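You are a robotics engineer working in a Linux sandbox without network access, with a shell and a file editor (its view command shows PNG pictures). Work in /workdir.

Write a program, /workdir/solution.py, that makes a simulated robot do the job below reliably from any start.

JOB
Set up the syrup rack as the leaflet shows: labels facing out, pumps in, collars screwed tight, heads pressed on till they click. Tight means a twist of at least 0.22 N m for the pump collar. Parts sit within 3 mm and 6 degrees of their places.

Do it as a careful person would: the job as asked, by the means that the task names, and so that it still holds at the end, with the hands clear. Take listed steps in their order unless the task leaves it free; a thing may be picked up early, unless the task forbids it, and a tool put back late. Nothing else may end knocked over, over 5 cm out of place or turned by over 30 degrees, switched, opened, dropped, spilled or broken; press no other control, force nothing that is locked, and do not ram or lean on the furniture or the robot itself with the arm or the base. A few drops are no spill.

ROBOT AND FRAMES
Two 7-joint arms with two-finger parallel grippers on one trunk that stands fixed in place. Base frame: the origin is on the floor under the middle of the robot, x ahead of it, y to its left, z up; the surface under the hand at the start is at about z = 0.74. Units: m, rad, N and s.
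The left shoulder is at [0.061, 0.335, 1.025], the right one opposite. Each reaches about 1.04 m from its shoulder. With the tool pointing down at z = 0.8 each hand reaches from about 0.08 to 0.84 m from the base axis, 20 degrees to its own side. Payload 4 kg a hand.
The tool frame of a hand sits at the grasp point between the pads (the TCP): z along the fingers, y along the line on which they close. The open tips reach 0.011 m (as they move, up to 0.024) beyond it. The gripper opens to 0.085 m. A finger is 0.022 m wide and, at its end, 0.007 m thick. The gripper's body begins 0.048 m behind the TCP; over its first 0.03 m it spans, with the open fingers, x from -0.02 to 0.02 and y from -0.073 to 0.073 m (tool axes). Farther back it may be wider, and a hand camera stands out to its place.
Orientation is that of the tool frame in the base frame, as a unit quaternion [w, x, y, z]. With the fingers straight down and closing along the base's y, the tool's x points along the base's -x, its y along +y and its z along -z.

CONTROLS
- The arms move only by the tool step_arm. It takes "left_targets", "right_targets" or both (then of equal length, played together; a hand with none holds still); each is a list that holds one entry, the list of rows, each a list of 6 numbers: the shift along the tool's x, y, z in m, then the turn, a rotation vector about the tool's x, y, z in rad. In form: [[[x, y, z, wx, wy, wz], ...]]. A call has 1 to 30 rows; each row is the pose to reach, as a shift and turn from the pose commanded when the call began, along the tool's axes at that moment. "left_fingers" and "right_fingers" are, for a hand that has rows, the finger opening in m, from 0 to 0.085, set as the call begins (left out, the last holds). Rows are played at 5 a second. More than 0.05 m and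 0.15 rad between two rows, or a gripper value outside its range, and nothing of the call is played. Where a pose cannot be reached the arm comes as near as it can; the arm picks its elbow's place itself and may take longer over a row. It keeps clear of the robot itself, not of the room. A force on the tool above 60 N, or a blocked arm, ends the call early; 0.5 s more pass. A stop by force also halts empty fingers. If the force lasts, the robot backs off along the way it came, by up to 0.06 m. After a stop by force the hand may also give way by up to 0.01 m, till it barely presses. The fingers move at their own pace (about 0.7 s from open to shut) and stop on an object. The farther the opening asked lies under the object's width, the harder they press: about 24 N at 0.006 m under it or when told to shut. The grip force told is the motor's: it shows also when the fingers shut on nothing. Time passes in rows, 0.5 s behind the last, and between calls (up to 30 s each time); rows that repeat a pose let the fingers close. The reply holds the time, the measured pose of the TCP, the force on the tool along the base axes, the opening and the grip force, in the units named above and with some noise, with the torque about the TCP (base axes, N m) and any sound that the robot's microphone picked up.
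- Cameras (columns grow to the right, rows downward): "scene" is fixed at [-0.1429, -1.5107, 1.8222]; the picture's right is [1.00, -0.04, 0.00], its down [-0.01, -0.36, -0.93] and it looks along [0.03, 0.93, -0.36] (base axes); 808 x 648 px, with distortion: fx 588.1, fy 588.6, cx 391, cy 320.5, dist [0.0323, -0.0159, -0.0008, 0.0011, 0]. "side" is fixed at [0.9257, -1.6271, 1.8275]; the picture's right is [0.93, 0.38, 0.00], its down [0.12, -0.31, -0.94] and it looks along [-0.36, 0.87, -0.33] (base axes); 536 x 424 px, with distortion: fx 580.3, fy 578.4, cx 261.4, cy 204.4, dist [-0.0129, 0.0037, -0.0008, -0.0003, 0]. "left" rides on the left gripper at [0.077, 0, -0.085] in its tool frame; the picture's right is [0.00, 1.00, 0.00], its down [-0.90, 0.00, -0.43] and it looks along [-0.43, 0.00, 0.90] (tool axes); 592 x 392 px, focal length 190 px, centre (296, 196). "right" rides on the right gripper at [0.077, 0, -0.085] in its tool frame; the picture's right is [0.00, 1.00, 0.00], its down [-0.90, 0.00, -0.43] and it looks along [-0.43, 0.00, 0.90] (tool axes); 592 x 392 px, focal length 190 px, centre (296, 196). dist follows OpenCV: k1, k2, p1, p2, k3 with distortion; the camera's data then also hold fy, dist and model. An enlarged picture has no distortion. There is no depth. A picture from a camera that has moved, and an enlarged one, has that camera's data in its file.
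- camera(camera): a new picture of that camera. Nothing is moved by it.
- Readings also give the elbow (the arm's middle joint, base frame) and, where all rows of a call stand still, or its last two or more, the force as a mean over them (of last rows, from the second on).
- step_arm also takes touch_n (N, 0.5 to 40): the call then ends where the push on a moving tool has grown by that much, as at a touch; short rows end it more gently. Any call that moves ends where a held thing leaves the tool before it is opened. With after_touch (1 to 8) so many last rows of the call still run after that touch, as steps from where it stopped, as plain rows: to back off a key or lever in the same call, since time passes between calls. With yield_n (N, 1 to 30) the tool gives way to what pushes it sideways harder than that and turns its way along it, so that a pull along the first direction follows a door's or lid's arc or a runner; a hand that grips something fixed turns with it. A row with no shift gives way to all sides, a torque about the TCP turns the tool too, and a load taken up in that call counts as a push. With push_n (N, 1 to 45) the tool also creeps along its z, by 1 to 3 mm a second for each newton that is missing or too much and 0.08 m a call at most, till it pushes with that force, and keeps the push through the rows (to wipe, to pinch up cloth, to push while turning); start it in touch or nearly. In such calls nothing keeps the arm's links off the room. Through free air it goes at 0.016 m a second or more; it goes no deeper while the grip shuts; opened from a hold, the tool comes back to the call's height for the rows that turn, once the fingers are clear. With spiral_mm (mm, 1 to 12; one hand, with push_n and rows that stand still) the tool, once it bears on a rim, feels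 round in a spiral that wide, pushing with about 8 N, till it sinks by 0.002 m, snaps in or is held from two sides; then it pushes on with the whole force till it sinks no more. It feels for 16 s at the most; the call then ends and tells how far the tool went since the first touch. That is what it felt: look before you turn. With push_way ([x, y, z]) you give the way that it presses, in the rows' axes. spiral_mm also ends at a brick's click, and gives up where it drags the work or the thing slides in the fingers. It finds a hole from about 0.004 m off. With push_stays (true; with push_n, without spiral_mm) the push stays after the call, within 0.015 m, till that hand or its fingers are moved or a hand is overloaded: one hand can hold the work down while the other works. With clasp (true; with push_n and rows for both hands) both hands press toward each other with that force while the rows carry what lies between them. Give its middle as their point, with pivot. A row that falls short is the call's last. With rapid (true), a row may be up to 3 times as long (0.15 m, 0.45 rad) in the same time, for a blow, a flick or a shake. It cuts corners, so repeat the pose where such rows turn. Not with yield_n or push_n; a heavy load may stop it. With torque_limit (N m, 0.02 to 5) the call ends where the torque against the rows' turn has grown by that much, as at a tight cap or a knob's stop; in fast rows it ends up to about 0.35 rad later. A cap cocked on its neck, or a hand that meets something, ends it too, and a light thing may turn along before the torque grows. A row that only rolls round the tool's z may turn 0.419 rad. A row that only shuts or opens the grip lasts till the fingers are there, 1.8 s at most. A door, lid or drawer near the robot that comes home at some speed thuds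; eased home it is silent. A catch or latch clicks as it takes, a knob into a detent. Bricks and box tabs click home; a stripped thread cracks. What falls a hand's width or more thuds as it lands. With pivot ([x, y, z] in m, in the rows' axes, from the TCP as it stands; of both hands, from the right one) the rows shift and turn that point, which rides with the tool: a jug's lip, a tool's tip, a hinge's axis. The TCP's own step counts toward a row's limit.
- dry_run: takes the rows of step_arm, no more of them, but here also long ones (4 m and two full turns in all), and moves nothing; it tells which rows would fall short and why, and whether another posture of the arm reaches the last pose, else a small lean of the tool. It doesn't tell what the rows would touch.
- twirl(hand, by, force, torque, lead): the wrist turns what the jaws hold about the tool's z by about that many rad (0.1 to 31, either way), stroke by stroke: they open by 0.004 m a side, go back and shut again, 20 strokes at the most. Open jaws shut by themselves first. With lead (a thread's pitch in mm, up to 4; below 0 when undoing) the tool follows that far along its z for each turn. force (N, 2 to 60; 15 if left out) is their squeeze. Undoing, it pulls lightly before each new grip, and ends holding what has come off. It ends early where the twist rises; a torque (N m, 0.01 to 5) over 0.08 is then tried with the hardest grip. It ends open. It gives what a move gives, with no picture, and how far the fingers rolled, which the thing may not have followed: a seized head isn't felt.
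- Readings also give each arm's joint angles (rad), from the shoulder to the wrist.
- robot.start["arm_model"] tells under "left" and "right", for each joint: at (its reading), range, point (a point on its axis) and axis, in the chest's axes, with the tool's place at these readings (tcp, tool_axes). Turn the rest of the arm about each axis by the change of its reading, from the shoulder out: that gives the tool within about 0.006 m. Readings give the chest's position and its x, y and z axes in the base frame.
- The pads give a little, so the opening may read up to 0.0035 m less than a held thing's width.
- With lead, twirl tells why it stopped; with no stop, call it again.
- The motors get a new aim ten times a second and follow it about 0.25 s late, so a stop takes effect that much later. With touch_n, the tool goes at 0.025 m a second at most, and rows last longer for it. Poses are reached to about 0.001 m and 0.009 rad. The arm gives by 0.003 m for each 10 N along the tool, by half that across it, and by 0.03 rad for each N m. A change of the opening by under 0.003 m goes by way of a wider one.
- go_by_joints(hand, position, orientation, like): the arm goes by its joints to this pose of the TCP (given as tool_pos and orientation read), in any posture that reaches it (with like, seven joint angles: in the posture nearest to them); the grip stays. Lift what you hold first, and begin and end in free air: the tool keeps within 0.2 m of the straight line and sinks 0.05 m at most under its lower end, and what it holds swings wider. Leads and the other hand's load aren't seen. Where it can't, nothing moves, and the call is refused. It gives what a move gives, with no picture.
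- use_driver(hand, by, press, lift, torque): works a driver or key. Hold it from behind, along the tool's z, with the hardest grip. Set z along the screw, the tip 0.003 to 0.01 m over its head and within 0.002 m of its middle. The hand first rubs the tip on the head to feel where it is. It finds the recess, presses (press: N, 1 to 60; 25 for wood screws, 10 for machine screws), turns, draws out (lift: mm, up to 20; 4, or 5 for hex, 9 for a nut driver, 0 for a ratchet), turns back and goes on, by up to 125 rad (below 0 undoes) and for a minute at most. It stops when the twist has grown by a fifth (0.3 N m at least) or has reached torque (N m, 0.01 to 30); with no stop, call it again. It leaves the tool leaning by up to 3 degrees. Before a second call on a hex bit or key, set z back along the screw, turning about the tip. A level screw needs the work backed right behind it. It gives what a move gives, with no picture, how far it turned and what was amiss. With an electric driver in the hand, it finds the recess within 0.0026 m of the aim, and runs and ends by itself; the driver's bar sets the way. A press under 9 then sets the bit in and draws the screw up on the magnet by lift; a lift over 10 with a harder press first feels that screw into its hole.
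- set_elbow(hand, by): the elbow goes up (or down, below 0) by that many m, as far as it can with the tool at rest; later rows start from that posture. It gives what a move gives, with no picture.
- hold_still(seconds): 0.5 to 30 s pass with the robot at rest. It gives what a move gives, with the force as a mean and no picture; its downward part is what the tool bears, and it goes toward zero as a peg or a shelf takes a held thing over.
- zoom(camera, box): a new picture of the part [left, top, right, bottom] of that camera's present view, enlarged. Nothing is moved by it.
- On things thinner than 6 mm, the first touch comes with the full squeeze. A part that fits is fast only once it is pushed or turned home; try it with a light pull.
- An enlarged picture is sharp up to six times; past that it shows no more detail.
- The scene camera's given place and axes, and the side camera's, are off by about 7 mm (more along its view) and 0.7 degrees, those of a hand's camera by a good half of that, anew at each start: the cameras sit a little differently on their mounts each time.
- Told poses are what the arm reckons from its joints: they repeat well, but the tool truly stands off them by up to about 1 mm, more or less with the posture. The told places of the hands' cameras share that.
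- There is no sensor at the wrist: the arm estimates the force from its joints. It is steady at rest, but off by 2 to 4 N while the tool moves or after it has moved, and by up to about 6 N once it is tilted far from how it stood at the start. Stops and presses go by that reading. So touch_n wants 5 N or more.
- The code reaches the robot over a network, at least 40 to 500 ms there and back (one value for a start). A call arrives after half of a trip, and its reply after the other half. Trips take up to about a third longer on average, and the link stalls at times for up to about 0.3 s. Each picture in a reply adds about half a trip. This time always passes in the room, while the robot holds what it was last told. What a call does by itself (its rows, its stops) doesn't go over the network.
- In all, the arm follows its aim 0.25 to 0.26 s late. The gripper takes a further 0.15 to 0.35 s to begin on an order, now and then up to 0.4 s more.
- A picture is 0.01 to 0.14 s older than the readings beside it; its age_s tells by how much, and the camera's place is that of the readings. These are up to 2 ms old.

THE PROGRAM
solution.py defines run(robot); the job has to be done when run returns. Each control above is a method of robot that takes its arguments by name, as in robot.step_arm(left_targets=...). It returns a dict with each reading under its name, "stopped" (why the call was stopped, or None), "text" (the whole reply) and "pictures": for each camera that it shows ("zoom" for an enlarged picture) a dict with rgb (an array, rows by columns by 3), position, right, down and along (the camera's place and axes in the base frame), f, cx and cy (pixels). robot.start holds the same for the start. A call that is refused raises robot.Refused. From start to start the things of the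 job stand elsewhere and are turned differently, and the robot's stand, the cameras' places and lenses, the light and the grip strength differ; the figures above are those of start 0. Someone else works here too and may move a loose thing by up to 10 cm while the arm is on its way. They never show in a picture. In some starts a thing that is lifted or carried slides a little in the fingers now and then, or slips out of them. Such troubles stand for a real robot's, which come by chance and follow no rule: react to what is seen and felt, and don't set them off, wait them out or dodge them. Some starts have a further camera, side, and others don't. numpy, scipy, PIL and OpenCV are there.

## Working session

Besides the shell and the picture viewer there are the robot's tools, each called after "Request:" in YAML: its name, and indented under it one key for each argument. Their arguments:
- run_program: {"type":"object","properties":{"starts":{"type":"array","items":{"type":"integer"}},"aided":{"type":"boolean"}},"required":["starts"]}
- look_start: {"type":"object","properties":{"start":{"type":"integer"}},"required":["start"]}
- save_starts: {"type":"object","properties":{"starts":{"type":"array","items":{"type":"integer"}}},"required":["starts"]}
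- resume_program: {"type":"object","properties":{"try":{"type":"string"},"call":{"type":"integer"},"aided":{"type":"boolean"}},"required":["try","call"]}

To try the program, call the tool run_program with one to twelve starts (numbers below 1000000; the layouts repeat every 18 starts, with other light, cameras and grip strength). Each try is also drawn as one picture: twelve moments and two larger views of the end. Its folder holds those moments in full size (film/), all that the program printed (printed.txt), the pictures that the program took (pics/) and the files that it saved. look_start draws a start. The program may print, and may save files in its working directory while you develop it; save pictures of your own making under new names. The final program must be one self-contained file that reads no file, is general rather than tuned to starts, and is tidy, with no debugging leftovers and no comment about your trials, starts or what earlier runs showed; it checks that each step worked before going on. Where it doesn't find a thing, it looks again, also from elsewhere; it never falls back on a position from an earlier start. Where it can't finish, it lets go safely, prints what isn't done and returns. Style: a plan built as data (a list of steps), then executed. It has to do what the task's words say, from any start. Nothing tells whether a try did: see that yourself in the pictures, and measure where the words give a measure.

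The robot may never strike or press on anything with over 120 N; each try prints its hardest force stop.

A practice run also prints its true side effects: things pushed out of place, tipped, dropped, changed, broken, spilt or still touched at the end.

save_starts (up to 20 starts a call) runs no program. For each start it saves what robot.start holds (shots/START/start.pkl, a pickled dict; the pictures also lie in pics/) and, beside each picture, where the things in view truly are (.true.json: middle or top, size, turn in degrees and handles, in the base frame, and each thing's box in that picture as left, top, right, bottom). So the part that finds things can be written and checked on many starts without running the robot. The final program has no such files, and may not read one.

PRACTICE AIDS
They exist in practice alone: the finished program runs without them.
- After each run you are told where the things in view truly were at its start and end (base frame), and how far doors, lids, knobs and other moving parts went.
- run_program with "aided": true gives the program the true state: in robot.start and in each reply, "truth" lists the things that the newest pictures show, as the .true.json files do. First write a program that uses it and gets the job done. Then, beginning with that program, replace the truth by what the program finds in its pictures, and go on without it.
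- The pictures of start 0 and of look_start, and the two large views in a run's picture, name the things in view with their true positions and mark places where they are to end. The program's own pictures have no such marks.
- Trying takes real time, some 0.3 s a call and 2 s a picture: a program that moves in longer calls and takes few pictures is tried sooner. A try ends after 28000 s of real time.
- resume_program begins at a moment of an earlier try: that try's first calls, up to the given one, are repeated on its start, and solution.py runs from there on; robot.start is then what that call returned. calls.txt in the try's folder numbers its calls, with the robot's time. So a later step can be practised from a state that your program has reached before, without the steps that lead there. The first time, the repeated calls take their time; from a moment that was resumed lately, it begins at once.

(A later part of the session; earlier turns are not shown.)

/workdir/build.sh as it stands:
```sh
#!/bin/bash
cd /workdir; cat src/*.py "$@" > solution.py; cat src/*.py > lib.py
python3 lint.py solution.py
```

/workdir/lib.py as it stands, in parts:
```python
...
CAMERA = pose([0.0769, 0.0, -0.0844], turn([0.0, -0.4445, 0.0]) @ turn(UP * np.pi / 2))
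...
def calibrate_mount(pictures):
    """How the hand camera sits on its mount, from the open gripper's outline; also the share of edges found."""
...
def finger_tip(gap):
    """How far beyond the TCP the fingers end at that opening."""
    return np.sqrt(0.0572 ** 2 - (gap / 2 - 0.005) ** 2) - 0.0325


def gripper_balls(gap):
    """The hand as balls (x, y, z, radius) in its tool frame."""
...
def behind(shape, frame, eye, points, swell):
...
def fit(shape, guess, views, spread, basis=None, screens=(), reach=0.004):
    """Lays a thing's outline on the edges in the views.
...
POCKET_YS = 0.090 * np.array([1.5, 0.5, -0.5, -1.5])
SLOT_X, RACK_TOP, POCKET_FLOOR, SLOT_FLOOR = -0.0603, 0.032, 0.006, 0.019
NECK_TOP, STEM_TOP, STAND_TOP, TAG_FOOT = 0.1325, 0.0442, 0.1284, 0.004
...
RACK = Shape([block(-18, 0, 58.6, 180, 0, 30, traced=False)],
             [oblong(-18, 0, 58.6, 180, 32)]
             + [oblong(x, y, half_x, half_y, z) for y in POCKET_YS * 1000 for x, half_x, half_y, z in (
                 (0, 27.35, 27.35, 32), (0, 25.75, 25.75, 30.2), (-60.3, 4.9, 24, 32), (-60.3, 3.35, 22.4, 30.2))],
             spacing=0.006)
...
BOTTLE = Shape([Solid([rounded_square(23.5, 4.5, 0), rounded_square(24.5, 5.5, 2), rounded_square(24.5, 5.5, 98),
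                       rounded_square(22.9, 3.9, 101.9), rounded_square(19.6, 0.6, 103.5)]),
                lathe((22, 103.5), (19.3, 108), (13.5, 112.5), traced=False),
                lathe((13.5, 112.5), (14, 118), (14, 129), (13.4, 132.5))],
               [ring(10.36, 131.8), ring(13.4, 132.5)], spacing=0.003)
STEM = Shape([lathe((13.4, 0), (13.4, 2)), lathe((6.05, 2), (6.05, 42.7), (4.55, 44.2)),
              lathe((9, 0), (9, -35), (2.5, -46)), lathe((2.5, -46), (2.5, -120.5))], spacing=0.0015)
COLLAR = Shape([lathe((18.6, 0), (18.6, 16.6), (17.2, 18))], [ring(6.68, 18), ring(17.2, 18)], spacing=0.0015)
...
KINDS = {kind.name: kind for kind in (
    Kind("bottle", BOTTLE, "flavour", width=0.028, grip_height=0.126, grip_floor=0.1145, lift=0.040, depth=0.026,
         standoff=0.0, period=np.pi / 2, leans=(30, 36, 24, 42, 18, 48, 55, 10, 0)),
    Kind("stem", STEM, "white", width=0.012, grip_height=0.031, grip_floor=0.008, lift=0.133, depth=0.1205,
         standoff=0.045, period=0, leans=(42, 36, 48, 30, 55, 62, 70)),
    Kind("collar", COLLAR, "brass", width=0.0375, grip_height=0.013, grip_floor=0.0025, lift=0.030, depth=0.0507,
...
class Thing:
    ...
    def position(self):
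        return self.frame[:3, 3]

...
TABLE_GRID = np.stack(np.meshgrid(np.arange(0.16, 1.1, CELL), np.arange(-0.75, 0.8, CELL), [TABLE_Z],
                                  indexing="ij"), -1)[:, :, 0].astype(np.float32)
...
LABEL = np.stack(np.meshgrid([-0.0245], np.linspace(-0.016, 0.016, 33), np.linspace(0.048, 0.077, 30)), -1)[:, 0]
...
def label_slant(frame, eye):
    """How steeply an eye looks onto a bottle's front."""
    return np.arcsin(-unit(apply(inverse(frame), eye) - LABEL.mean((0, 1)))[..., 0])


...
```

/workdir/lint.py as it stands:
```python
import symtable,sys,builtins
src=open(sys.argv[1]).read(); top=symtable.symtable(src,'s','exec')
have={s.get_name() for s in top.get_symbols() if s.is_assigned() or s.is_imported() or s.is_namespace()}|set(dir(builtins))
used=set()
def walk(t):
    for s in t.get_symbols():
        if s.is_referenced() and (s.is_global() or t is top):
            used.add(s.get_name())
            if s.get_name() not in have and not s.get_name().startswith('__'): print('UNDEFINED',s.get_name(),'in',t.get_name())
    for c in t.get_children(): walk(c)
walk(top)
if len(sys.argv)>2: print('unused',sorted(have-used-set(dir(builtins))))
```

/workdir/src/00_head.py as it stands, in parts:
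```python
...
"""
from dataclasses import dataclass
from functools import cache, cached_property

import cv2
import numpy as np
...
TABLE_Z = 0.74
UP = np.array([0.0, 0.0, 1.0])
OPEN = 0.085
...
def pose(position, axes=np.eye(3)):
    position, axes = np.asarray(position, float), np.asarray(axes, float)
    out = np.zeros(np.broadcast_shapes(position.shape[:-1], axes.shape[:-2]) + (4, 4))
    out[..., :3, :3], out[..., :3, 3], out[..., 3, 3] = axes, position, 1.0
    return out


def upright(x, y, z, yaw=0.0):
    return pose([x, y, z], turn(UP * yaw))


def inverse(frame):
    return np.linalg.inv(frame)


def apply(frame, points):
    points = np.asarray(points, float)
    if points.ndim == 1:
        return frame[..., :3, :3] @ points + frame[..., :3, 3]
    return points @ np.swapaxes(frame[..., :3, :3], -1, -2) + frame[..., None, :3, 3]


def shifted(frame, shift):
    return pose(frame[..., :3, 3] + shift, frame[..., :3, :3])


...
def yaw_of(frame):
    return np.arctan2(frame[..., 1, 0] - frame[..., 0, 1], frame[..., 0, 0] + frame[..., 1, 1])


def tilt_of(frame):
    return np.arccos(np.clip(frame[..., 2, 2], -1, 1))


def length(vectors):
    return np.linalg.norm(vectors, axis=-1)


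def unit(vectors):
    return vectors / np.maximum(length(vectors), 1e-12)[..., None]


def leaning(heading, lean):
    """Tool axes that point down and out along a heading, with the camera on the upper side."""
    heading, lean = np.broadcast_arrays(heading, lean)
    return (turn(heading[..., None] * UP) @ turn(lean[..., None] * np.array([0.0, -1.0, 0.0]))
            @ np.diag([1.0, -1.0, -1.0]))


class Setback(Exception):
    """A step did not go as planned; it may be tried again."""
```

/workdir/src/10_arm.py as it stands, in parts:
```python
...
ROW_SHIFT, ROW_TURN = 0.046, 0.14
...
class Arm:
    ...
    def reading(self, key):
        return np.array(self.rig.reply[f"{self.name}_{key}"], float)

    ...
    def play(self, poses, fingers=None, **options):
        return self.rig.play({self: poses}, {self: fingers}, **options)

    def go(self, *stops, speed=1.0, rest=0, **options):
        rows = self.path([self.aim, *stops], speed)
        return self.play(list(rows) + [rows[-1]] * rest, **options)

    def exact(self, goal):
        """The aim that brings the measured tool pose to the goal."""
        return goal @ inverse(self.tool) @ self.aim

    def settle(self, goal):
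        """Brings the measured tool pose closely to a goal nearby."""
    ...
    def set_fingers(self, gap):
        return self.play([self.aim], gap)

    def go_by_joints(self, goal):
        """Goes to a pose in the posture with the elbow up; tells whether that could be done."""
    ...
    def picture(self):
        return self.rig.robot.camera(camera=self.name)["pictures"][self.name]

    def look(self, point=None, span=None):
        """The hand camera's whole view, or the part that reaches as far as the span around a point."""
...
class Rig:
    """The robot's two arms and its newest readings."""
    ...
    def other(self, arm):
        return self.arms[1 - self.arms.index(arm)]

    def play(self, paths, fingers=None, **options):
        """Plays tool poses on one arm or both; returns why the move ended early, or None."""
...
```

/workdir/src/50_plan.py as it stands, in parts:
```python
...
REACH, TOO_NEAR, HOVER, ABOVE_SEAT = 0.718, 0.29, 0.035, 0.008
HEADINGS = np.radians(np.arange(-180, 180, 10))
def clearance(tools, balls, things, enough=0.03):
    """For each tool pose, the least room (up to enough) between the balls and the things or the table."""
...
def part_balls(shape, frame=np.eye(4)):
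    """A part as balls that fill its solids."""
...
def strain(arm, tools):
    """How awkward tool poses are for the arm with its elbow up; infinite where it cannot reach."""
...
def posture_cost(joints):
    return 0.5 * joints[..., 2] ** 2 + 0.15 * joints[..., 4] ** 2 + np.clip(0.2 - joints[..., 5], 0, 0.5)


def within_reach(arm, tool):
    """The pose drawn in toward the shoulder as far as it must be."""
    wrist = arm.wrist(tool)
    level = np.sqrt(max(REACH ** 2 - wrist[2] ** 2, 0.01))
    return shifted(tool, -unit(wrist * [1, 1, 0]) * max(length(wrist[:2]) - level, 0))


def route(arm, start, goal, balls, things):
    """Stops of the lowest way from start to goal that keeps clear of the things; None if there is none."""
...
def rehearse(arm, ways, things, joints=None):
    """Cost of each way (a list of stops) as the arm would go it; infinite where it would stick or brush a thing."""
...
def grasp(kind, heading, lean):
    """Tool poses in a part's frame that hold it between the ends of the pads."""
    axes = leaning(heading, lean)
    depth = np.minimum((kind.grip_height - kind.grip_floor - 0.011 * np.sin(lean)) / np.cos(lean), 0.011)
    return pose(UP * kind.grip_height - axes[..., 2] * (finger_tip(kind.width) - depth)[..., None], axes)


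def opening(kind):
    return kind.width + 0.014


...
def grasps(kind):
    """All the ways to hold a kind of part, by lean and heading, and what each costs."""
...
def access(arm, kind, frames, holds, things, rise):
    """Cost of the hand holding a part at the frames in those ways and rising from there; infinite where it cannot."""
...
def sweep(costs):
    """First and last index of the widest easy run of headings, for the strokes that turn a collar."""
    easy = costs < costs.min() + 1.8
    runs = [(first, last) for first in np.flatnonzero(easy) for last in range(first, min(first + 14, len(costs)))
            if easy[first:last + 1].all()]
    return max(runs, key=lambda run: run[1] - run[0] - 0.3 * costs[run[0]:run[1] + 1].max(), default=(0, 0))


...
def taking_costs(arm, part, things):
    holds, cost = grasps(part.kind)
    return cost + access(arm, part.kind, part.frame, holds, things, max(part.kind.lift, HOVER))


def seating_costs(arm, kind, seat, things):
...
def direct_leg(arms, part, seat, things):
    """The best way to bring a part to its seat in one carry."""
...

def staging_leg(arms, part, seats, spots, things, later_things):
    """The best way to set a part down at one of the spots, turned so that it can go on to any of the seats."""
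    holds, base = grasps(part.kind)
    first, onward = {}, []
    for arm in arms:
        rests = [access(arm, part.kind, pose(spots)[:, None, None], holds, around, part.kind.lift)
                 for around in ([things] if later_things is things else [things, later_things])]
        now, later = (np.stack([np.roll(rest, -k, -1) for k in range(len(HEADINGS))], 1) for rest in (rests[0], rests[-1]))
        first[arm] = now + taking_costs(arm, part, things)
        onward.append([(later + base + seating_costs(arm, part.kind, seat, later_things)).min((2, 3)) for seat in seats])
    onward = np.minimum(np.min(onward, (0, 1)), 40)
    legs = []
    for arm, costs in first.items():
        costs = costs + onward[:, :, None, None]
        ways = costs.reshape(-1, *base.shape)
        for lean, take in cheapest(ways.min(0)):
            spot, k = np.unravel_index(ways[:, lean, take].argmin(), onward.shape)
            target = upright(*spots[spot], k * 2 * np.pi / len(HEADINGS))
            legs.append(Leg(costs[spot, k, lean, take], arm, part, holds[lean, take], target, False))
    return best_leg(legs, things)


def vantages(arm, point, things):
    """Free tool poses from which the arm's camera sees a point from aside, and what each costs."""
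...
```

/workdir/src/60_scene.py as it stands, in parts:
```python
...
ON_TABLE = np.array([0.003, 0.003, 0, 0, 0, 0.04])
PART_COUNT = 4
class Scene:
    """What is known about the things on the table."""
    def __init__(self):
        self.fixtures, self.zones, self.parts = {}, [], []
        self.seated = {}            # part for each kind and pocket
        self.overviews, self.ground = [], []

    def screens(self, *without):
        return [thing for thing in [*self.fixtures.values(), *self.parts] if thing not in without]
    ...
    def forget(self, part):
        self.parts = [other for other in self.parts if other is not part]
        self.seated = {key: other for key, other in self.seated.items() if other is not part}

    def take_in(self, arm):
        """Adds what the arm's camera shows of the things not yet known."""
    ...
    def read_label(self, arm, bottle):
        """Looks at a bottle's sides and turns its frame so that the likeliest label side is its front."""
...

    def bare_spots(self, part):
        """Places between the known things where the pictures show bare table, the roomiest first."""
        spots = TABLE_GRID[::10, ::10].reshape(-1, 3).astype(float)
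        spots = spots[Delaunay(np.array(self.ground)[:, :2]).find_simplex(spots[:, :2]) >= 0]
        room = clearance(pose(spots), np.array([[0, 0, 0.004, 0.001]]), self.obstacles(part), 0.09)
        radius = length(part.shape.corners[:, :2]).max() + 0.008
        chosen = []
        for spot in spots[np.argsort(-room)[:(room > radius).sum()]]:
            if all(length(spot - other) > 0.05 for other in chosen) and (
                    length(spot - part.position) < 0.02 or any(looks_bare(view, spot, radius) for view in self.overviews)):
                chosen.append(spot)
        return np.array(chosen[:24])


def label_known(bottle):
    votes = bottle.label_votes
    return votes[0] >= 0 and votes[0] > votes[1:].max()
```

```bash
cd /workdir && cat > src/70_hands.py <<'EOF'

# ---------------------------------------------------------------------------- moving, looking, carrying

LOOKOUT_Z = TABLE_Z + 0.34
LOOKOUTS = [(-0.04, 0.36), (-0.33, 0.26), (-0.33, -0.14), (0.03, -0.29), (-0.2, -0.3), (-0.14, 0.04), (0.08, 0.3),
            (-0.2, 0.46), (-0.42, 0.06), (0.1, -0.26)]      # from the rack


@dataclass
class Load:
    """A part in the fingers: its pose in the tool frame, and where it was taken from."""
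    arm: Arm
    part: Thing
    held: np.ndarray
    origin: np.ndarray


def unless_stopped(stop):
    if stop:
        raise Setback(stop)


class Handler:
    """Moves the hands clear of the things, looks for parts, takes them and sets them down."""

    def __init__(self, robot):
        self.rig, self.scene, self.load = Rig(robot), Scene(), None
        self.lookouts = cycle(LOOKOUTS)

    def obstacles(self):
        return self.scene.obstacles(self.load and self.load.part)

    def way_to(self, arm, goal, gap):
        balls = gripper_balls(min(max(arm.gap, gap or 0), OPEN))
        if self.load and self.load.arm is arm:
            balls = np.r_[balls, part_balls(self.load.part.shape, self.load.held)]
        stops = route(arm, arm.aim, goal, balls, self.obstacles())
        return stops if stops and np.isfinite(rehearse(arm, [[arm.aim, *stops]], self.obstacles())[0]) else None

    def move(self, arm, goal, gap=None):
        stops = self.way_to(arm, goal, gap)
        if stops is None:
            self.untangle(arm)
            stops = self.way_to(arm, goal, gap)
        if stops is None:
            raise Setback(f"no free way for the {arm.name} hand")
        stop = arm.go(*stops, speed=0.8 if self.load else 1.0, rest=1, fingers=gap)
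        self.check_load()
        unless_stopped(stop)

    def travel(self, arm, goal, gap=None):
        self.park(self.rig.other(arm))
        self.move(arm, goal, gap)

    def park(self, arm):
        if length(arm.aim[:3, 3] - arm.home[:3, 3]) > 0.03:
            self.move(arm, arm.home)

    def untangle(self, arm):
        """Lifts the hand and takes it home by the joints, which brings the elbow back up."""
        if arm.aim[2, 3] < LOOKOUT_Z - 0.01:
            arm.go(*(within_reach(arm, shifted(arm.aim, UP * up))
                     for up in np.linspace(0, LOOKOUT_Z - arm.aim[2, 3], 4)[1:]))
        arm.go_by_joints(arm.home)

    def get_bearings(self):
        """Brings both cameras over the table, calibrates them and surveys the things."""
        for arm in sorted(self.rig.arms, key=lambda arm: arm.side * arm.aim[1, 3]):
            goal = pose([0.58, 0.2 * arm.side, LOOKOUT_Z], leaning(0.0, 0.49))
            if not arm.go_by_joints(goal):
                arm.go_by_joints(arm.home)
                arm.go(goal, rest=1)
        for arm in self.rig.arms:
            arm.mount = calibrate_mount([self.rig.robot.start["pictures"][arm.name], arm.picture()])[0]
        for arm in reversed(self.rig.arms):
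            self.scene.take_in(arm)
        self.search(lambda: not any(map(self.scene.lacks, KINDS.values())))

    def look_down_on(self, place):
        arm = self.rig.arms[int(place[1] < 0)]
        bearing = np.arctan2(*(place - arm.shoulder[:2])[::-1])
        tools = pose([*place, LOOKOUT_Z], leaning(0.7 * bearing, np.radians([28, 36, 45, 55])))
        tool = tools[np.argmin(np.minimum(strain(arm, tools), [40, 30, 20, 10]) + [0, 0.5, 1, 1.5])]
        self.travel(arm, within_reach(arm, tool), OPEN)
        return arm

    def search(self, found, near=None):
        """Looks from one place after another until what is wanted has been found."""
        for count in range(len(LOOKOUTS) + 1):
            if found():
                return True
            rack = self.scene.fixtures.get("rack")
            middle = rack.position[:2] if rack else TABLE_GRID.mean((0, 1))[:2]
            place = near[:2] - [0.09, 0] if count == 0 and near is not None else middle + next(self.lookouts)
            with suppress(Setback):
                self.scene.take_in(self.look_down_on(np.maximum(place, [0.32, -1])))
        return bool(found())

    def find_label(self, bottle):
        """Goes round a bottle until it is known which side bears the label."""
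        tried = []
        while not label_known(bottle) and len(tried) < 6:
            options = []
            for arm in self.rig.arms:
                for tool, cost in zip(*vantages(arm, bottle.middle, self.obstacles())):
                    eye = apply(tool, CAMERA[:3, 3])
                    if all(length(eye - other) > 0.05 for other in tried):
                        options.append((cost - 4 * self.scene.sides_in_doubt(bottle, eye), arm, tool, eye))
            if not options:
                break
            _, arm, tool, eye = min(options, key=lambda option: option[0])
            tried.append(eye)
            self.travel(arm, tool)
            if not self.scene.read_label(arm, bottle):
                self.lose(bottle)
        if not label_known(bottle):
            self.lose(bottle)

    def lose(self, part, why="is not where it was seen"):
        self.scene.forget(part)
        self.scene.last_seen = part.position
        raise Setback(f"the {part.kind.name} {why}")

    def remeasure(self, arm, thing, point, span, spread=ON_TABLE):
        """Measures a thing anew with this arm's camera; tells whether it is there."""
        view, screens = arm.look(point, span), self.scene.screens(thing)
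        if thing.kind and thing.kind.round:
            spread = spread * [1, 1, 1, 1, 1, 0]
        frame, match = fit(thing.shape, thing.frame, [view], spread, pose(point), screens, 0.008)
        if match < 0.8:
            frame, match = fit(thing.shape, frame, [view], spread * 0.6, pose(point), screens)
        if match > 0.5:
            thing.frame = frame
        return match > 0.5

    def check_load(self):
        load = self.load
        if load:
            load.part.frame = load.arm.tool @ load.held
            if load.arm.gap < load.part.kind.width * 0.6:
                self.load = None
                self.lose(load.part, "slipped out of the fingers")

    def measure_load(self):
        """Measures how the part sits in the fingers."""
        arm, kind = self.load.arm, self.load.part.kind
        grip = apply(arm.tool @ self.load.held, UP * kind.grip_height)
        view = arm.look(grip, 0.045)
        basis, guess = pose(grip, view.tool[:3, :3]), view.tool @ self.load.held
        spread = np.array([0.002, 0.001, 0.002, 0.012, 0.04, 0.012])
        frame, match = fit(kind.shape, guess, [view], spread, basis)
        if match < 0.8:
            slid, _ = fit(kind.shape, guess, [view], spread * 2.5, basis, reach=0.012)
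            frame, match = max((frame, match + 0.05), fit(kind.shape, slid, [view], spread, basis), key=lambda f: f[1])
        if match > 0.45:
            self.load.held, self.load.part.frame = inverse(view.tool) @ frame, frame
        return match > 0.45

    def take(self, leg):
        arm, part, kind = leg.arm, leg.part, leg.part.kind
        planned = part.frame @ leg.hold
        self.travel(arm, shifted(planned, UP * HOVER), opening(kind))
        if not self.remeasure(arm, part, apply(part.frame, UP * kind.grip_height), 0.055):
            self.lose(part)
        goal = part.frame @ leg.hold
        unless_stopped(arm.go(arm.exact(shifted(goal, UP * 0.026)), arm.exact(goal), speed=0.3, touch_n=12))
        arm.set_fingers(0.0)
        if abs(arm.gap - kind.width) > 0.004:
            self.lose(part, "was not gripped")
        self.load = Load(arm, part, inverse(arm.tool) @ part.frame, part.frame)
        stop = arm.go(shifted(arm.aim, UP * kind.lift), speed=0.4, rest=1)
        self.check_load()
        unless_stopped(stop)
        self.measure_load()

    def lower(self, goal):
        """Lowers the load until it bears; tells whether it got as far down as the tool pose given."""
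        arm = self.load.arm
        for _ in range(2):
            arm.go(shifted(arm.aim, UP * (goal[2, 3] - 0.005 - arm.tool[2, 3])), speed=0.15, touch_n=8)
            self.check_load()
            if arm.tool[2, 3] < goal[2, 3] + 0.003:
                return True
        return False

    def let_go(self, arm, gap, rise=HOVER):
        self.load = None
        arm.set_fingers(gap)
        arm.go(within_reach(arm, shifted(arm.aim, UP * rise)), speed=0.6, rest=1)

    def set_down(self, target):
        arm, part = self.load.arm, self.load.part
        self.travel(arm, shifted(target @ inverse(self.load.held), UP * part.kind.lift))
        self.measure_load()
        goal = target @ inverse(self.load.held)
        arm.settle(shifted(goal, UP * (part.kind.lift - 0.005)))
        if not self.lower(goal):
            arm.go(shifted(goal, UP * part.kind.lift), speed=0.4)
            raise Setback(f"something is under the {part.kind.name}")
        part.frame = target
        self.let_go(arm, opening(part.kind))

    def recover(self):
        """Frees the hands after a setback: a part that is still held goes back to where it was taken from."""
        for _ in range(3):
            with suppress(Setback):
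                self.check_load()
                if self.load:
                    self.set_down(self.load.origin)
        if self.load:
            arm = self.load.arm
            arm.go(shifted(arm.aim, UP * (TABLE_Z - arm.aim[2, 3])), speed=0.3, touch_n=8)
            self.scene.forget(self.load.part)
        for arm in self.rig.arms:
            if self.load and self.load.arm is arm or clearance(arm.tool, gripper_balls(arm.gap), self.obstacles()) < 0.01:
                self.let_go(arm, arm.gap + 0.008 if arm.reading("grasp_force") > 5 else None)
EOF
cat > src/80_job.py <<'EOF'


# ---------------------------------------------------------------------------- the job

FLAVOURS = ("caramel", "banana", "cherry", "mint")      # as the leaflet shows them, from the left
THREAD_PITCH, THREAD_TURNS, TIGHT = 0.003, 2.05, 0.22
SNAP_TRAVEL = 0.005


@dataclass(frozen=True)
class Step:
    """One part to be brought to its seat: an offset in the rack, or in the part of that pocket it goes onto."""
    part: str
    pocket: int
    onto: str
    offset: tuple
    flavour: str = None
    finish: str = None

    def __str__(self):
        return f"{self.part} of the {FLAVOURS[self.pocket]} syrup"


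PLAN = [
    *(Step("bottle", i, "rack", (0, y, POCKET_FLOOR), FLAVOURS[i]) for i, y in enumerate(POCKET_YS)),
    *(Step("stem", i, "bottle", (0, 0, NECK_TOP)) for i in range(PART_COUNT)),
    *(Step("collar", i, "stem", (0, 0, -0.0065), finish="screw_tight") for i in range(PART_COUNT)),
    *(Step("head", i, "stem", (0, 0, STEM_TOP - 0.005), finish="press_home") for i in range(PART_COUNT)),
    *(Step("tag", i, "rack", (SLOT_X, y, SLOT_FLOOR), FLAVOURS[i]) for i, y in enumerate(POCKET_YS)),
]


class Fitter(Handler):
    """Carries out the steps of the plan."""

    def base(self, step):
        return self.scene.fixtures.get("rack") if step.onto == "rack" else self.scene.seated.get((step.onto, step.pocket))

    def seat(self, step):
        return pose(apply(self.base(step).frame, step.offset), self.scene.fixtures["rack"].frame[:3, :3])

    def carry_out(self, step):
        """Tells whether the step got done."""
        key, finished = (step.part, step.pocket), False
        for _ in range(8 if self.base(step) else 0):
            try:
                if key not in self.scene.seated:
                    leg, finished = self.choose_leg(step), False
                    self.take(leg)
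                    if not leg.final:
                        self.set_down(leg.target)
                        continue
                    self.insert(step, leg)
                if step.finish and not finished:
                    getattr(self, step.finish)(leg.arm, leg.part)
                finished = True
                self.confirm(step, leg.arm, leg.part)
                return True
            except Setback as setback:
                print(f"{step}: {setback}")
                self.recover()
        return False

    def choose_leg(self, step):
        kind, scene = KINDS[step.part], self.scene
        near, scene.last_seen = scene.last_seen, None
        if near is not None and scene.loose(kind, step.flavour):
            scene.take_in(self.look_down_on(near[:2] - [0.09, 0]))
        if not self.search(lambda: scene.loose(kind, step.flavour), near):
            raise Setback(f"no {kind.name} is to be seen")
        parts, seat = scene.loose(kind, step.flavour), self.seat(step)
        if kind.shape is BOTTLE:
            self.find_label(parts[0])
        for worst_posture in (1.0, 0.1):
            for arm in self.rig.arms:
                if posture_cost(arm.joints) > worst_posture:
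                    self.untangle(arm)
            legs = [direct_leg(self.rig.arms, part, seat, scene.obstacles(part)) for part in parts]
            if not any(leg and leg.cost < 9 for leg in legs) and kind.shape is not STEM:
                legs += [staging_leg(self.rig.arms, part, [seat], scene.bare_spots(part), scene.obstacles(part))
                         for part in parts]
            if any(legs):
                return min(filter(None, legs), key=lambda leg: leg.cost + (0 if leg.final else 5))
        raise Setback(f"no hand can get at the {kind.name}")

    def insert(self, step, leg):
        """Sights the seat with the part in hand, and lowers the part onto it."""
        arm, part, kind, base = leg.arm, leg.part, leg.part.kind, self.base(step)
        spin = inverse(self.seat(step)) @ leg.target
        above = UP * (kind.depth + ABOVE_SEAT)
        for attempt in range(3):
            goal = self.seat(step) @ spin @ inverse(self.load.held)
            back = -unit(goal[:3, 0] * [1, 1, 0]) * (kind.standoff + 0.01 * attempt)
            self.travel(arm, shifted(goal, above + back))
            mouth = apply(base.frame, [*step.offset[:2], base.shape.corners[:, 2].max()])
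            span, spread = (0.13, ON_TABLE * [1, 1, 1, 1, 1, 0.2]) if base.shape is RACK else (0.035, ON_TABLE * 0.7)
            if not (self.measure_load() and self.remeasure(arm, base, mouth, span, spread)):
                continue
            goal = self.seat(step) @ spin @ inverse(self.load.held)
            if arm.tool[2, 3] < goal[2, 3] + kind.depth + 0.004:
                arm.go(shifted(goal, above + back), speed=0.4)
            stop = arm.settle(shifted(goal, UP * (kind.depth + 0.004)))
            self.check_load()
            unless_stopped(stop)
            if self.lower(goal):
                part.frame = self.seat(step) @ spin
                self.scene.seated[step.part, step.pocket], self.load = part, None
                return
            arm.go(shifted(goal, above), speed=0.4)
        raise Setback(f"the {kind.name} does not go in")

    def confirm(self, step, arm, part):
        """Lets go and sees that the part sits in its place."""
        kind, expected = part.kind, part.frame
        self.let_go(arm, opening(kind), 0.06 if kind.shape is COLLAR else HOVER)
        there = self.remeasure(arm, part, apply(expected, UP * kind.grip_height), 0.05, ON_TABLE * 0.7)
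        off = inverse(expected) @ part.frame
        if not there or length(off[:3, 3]) > 0.003 or abs(yaw_of(off)) > np.radians(5):
            raise Setback(f"the {kind.name} does not sit in its place")

    def screw_tight(self, arm, collar):
        """Turns a collar down stroke by stroke, swinging the leaning hand about its axis, until it holds the twist."""
        kind, things = collar.kind, self.scene.obstacles(collar)
        seat, lean = pose(collar.position), np.pi - tilt_of(arm.aim)
        low, high = HEADINGS[list(sweep(access(arm, kind, seat, grasp(kind, HEADINGS, lean), things, 0.01)))]
        loose, turned = kind.width + 0.009, 0.0

        def swing(to, row, screwing=False):
            begin = np.arctan2(arm.aim[1, 0], arm.aim[0, 0])
            headings = np.linspace(begin, to, int(abs(to - begin) / row) + 2)[1:]
            turns = np.minimum((turned + screwing * (begin - headings)) / (2 * np.pi), THREAD_TURNS)
            return list(shifted(seat @ grasp(kind, headings, lean), -UP * THREAD_PITCH * turns[:, None])), begin - to

        def reach_back(to):
            arm.set_fingers(loose)
            unless_stopped(arm.play(swing(to, 2.8 * ROW_TURN)[0], rapid=True))

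        def twist_along(headings):
            readings = []
            for heading in headings:
                rows = swing(heading, ROW_TURN)[0]
                unless_stopped(arm.play(rows + rows[-1:] * 3))
                readings.append((arm.reading("torque")[2], arm.gap))
            return np.transpose(readings)

        def twist_held():
            """The twist at which the pads slide over the ribs, against the same swing with open fingers."""
            headings = (low + high) / 2 + np.radians(np.arange(20, -21, -4.5))
            reach_back(headings[0] + 0.1)
            idle = np.interp(range(len(headings)), range(0, len(headings), 3), twist_along(headings[::3])[0])
            unless_stopped(arm.play(swing(headings[0], ROW_TURN)[0]))
            arm.set_fingers(0.0)
            twists, gaps = twist_along(headings[1:])
            return np.convolve(twists - idle[1:], [0.5, 0.5], "valid").max() if np.ptp(gaps) > 0.0005 else 0.0

        if arm.gap > kind.width + 0.003:
            self.travel(arm, shifted(swing(high, np.pi)[0][-1], UP * 0.06), loose)
            unless_stopped(arm.go(shifted(arm.aim, -UP * 0.06), speed=0.3, touch_n=12))
            arm.set_fingers(0.0)
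        while turned < 2 * np.pi * (THREAD_TURNS + 1.5):
            gap = arm.gap
            rows, stroke = swing(low, ROW_TURN, screwing=True)
            if stroke > 0:
                unless_stopped(arm.play(rows))
                turned += stroke
            slid = abs(arm.gap - gap) > 0.0003 and turned > 2 * np.pi
            if (slid or turned > 2 * np.pi * THREAD_TURNS) and twist_held() >= TIGHT:
                collar.frame = shifted(collar.frame, -UP * THREAD_PITCH * THREAD_TURNS)
                return
            reach_back(high)
            arm.set_fingers(0.0)
        raise Setback("the collar does not come tight")

    def push_down(self, arm, force):
        """Presses down with that force; tells whether something clicked."""
        self.rig.sounds.clear()
        arm.play([arm.aim] * 8, push_n=force, push_way=(-arm.aim[2, :3]).tolist())
        return any(word in sound for sound in self.rig.sounds for word in ("snap", "click"))

    def press_home(self, arm, head):
        """Presses a head on till it clicks: first in the grip, then with the shut fingers on its top."""
        clicked = any("snap" in sound for sound in self.rig.sounds[-2:])
        if not clicked and abs(arm.gap - head.kind.width) < 0.003:
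            clicked = self.push_down(arm, 21)
        if not clicked:
            axes = arm.aim[:3, :3]
            self.let_go(arm, opening(head.kind))
            arm.set_fingers(0.0)
            on_top = pose(apply(head.frame, UP * 0.024) - axes @ [-0.011, 0, finger_tip(0.0)], axes)
            unless_stopped(arm.settle(shifted(on_top, UP * 0.006)))
            arm.go(shifted(arm.aim, -UP * 0.014), speed=0.1, touch_n=8)
            clicked = self.push_down(arm, 26) or self.push_down(arm, 36)
            clicked = clicked or arm.tool[2, 3] < on_top[2, 3] - 0.7 * SNAP_TRAVEL
            arm.go(shifted(on_top, UP * 0.008), speed=0.4)
        if not clicked:
            raise Setback("the head does not click")
        head.frame = shifted(head.frame, -UP * SNAP_TRAVEL)


def run(robot):
    fitter = Fitter(robot)
    fitter.get_bearings()
    undone = [step for step in PLAN if not fitter.carry_out(step)]
    for arm in fitter.rig.arms:
        with suppress(Setback):
            fitter.park(arm)
    print("Not done: " + ", ".join(map(str, undone)) if undone else "The rack is set up.")
EOF
python3 - <<'EOF'
s=open('src/00_head.py').read().replace("from dataclasses import dataclass\n","from contextlib import suppress\nfrom dataclasses import dataclass\n").replace("cached_property\n","cached_property\nfrom itertools import cycle\n",1)
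open('src/00_head.py','w').write(s)
s=open('src/60_scene.py').read()
s=s.replace("        self.overviews, self.ground = [], []\n","        self.overviews, self.ground = [], []\n        self.last_seen = None       # place of the part that went missing last\n")
s=s.replace('''    def bare_spots(self''','''    def sides_in_doubt(self, bottle, eye):
        """How many of the sides that may bear the label an eye would see well, up to as many as are needed."""
        doubtful = np.flatnonzero(bottle.label_votes == bottle.label_votes.max())
        count = 0.0
        for side in (bottle.frame @ upright(0, 0, 0, k * np.pi / 2) for k in doubtful):
            slant, corners = label_slant(side, eye), apply(side, LABEL[::29, ::16].reshape(-1, 3))
            if slant > 0.26 and not any(behind(thing.shape, thing.frame, eye, corners, 0.004).any()
                                        for thing in self.screens(bottle)):
                count += min(slant / 0.4, 1)
        return min(count, max(len(doubtful) - 1, 1))

    def bare_spots(self''')
open('src/60_scene.py','w').write(s)
s=open('src/50_plan.py').read()
a=s.index('def staging_leg'); b=s.index('    onward = np.minimum(np.min(onward')
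s=s[:a]+'''def staging_leg(arms, part, seats, spots, things):
    """The best way to set a part down at one of the spots, turned so that it can go on to any of the seats."""
    if not len(spots):
        return None
    holds, base = grasps(part.kind)
    first, onward = {}, []
    for arm in arms:
        rest = access(arm, part.kind, pose(spots)[:, None, None], holds, things, part.kind.lift)
        rest = np.stack([np.roll(rest, -k, -1) for k in range(len(HEADINGS))], 1)
        first[arm] = rest + taking_costs(arm, part, things)
        onward.append([(rest + base + seating_costs(arm, part.kind, seat, things)).min((2, 3)) for seat in seats])
'''+s[b:]
open('src/50_plan.py','w').write(s)
EOF
./build.sh
python3 - <<'EOF'
import pickle
s=pickle.load(open('/workdir/shots/0/start.pkl','rb')); print([k for k in s]); print({k:v for k,v in s['pictures']['left'].items() if k!='rgb'}); print(s['arm_model']['left']['range'])
EOF
head -c 500 all.txt; ls shots/0 shots/0/pics
```

```text
['stopped', 'text', 'clock', 'left_tool_pos', 'left_orientation', 'left_ft_force', 'left_torque', 'left_finger_gap', 'left_grasp_force', 'left_joint angles', 'left_elbow', 'right_tool_pos', 'right_orientation', 'right_ft_force', 'right_torque', 'right_finger_gap', 'right_grasp_force', 'right_joint angles', 'right_elbow', 'chest position', 'chest axes', 'pictures', 'arm_model']
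{'position': array([0.3644, 0.4456, 1.2009]), 'right': array([ 1.e-04,  1.e+00, -2.e-03]), 'down': array([9.024e-01, 9.000e-04, 4.309e-01]), 'along': array([ 0.4309, -0.0018, -0.9024]), 'f': 189.6, 'cx': 296.0, 'cy': 196.0, 'age_s': 0.055}
[[-3.05433, 3.05433], [-2.19911, 2.19911], [-3.05433, 3.05433], [0.03491, 2.53073], [-3.05433, 3.05433], [-2.04204, 2.04204], [-3.05433, 3.05433]]
== 0 [0.441, 0.4457, 1.116] [0.3744, -0.0342, 1.1438] [0.0001, 0.0001, 1.0248] ['scene', 'right', 'left', 'side']
   banana bottle [0.859, 0.468, 0.806] [0.05, 0.05, 0.133] 149.0 0 
   banana tag [0.535, 0.297, 0.763] [0.044, 0.006, 0.038] -90.0 0 
   caramel bottle [0.713, 0.585, 0.806] [0.05, 0.05, 0.133] -175.0 0 
   caramel tag [0.535, 0.141, 0.763] [0.044, 0.006, 0.038] -90.0 0 
   cherry bottle [0.398, 0.319, 0.806] [0.05, 0.05, 0.133] -97.0 0 
   cherry tag [0.535, 0.063, 0.763] [0.044, 0shots/0:
pics
start.pkl

shots/0/pics:
000_left.json
000_left.png
000_left.true.json
000_right.json
000_right.png
000_right.true.json
000_scene.json
000_scene.png
000_scene.true.json
000_side.json
000_side.png
000_side.true.json
```

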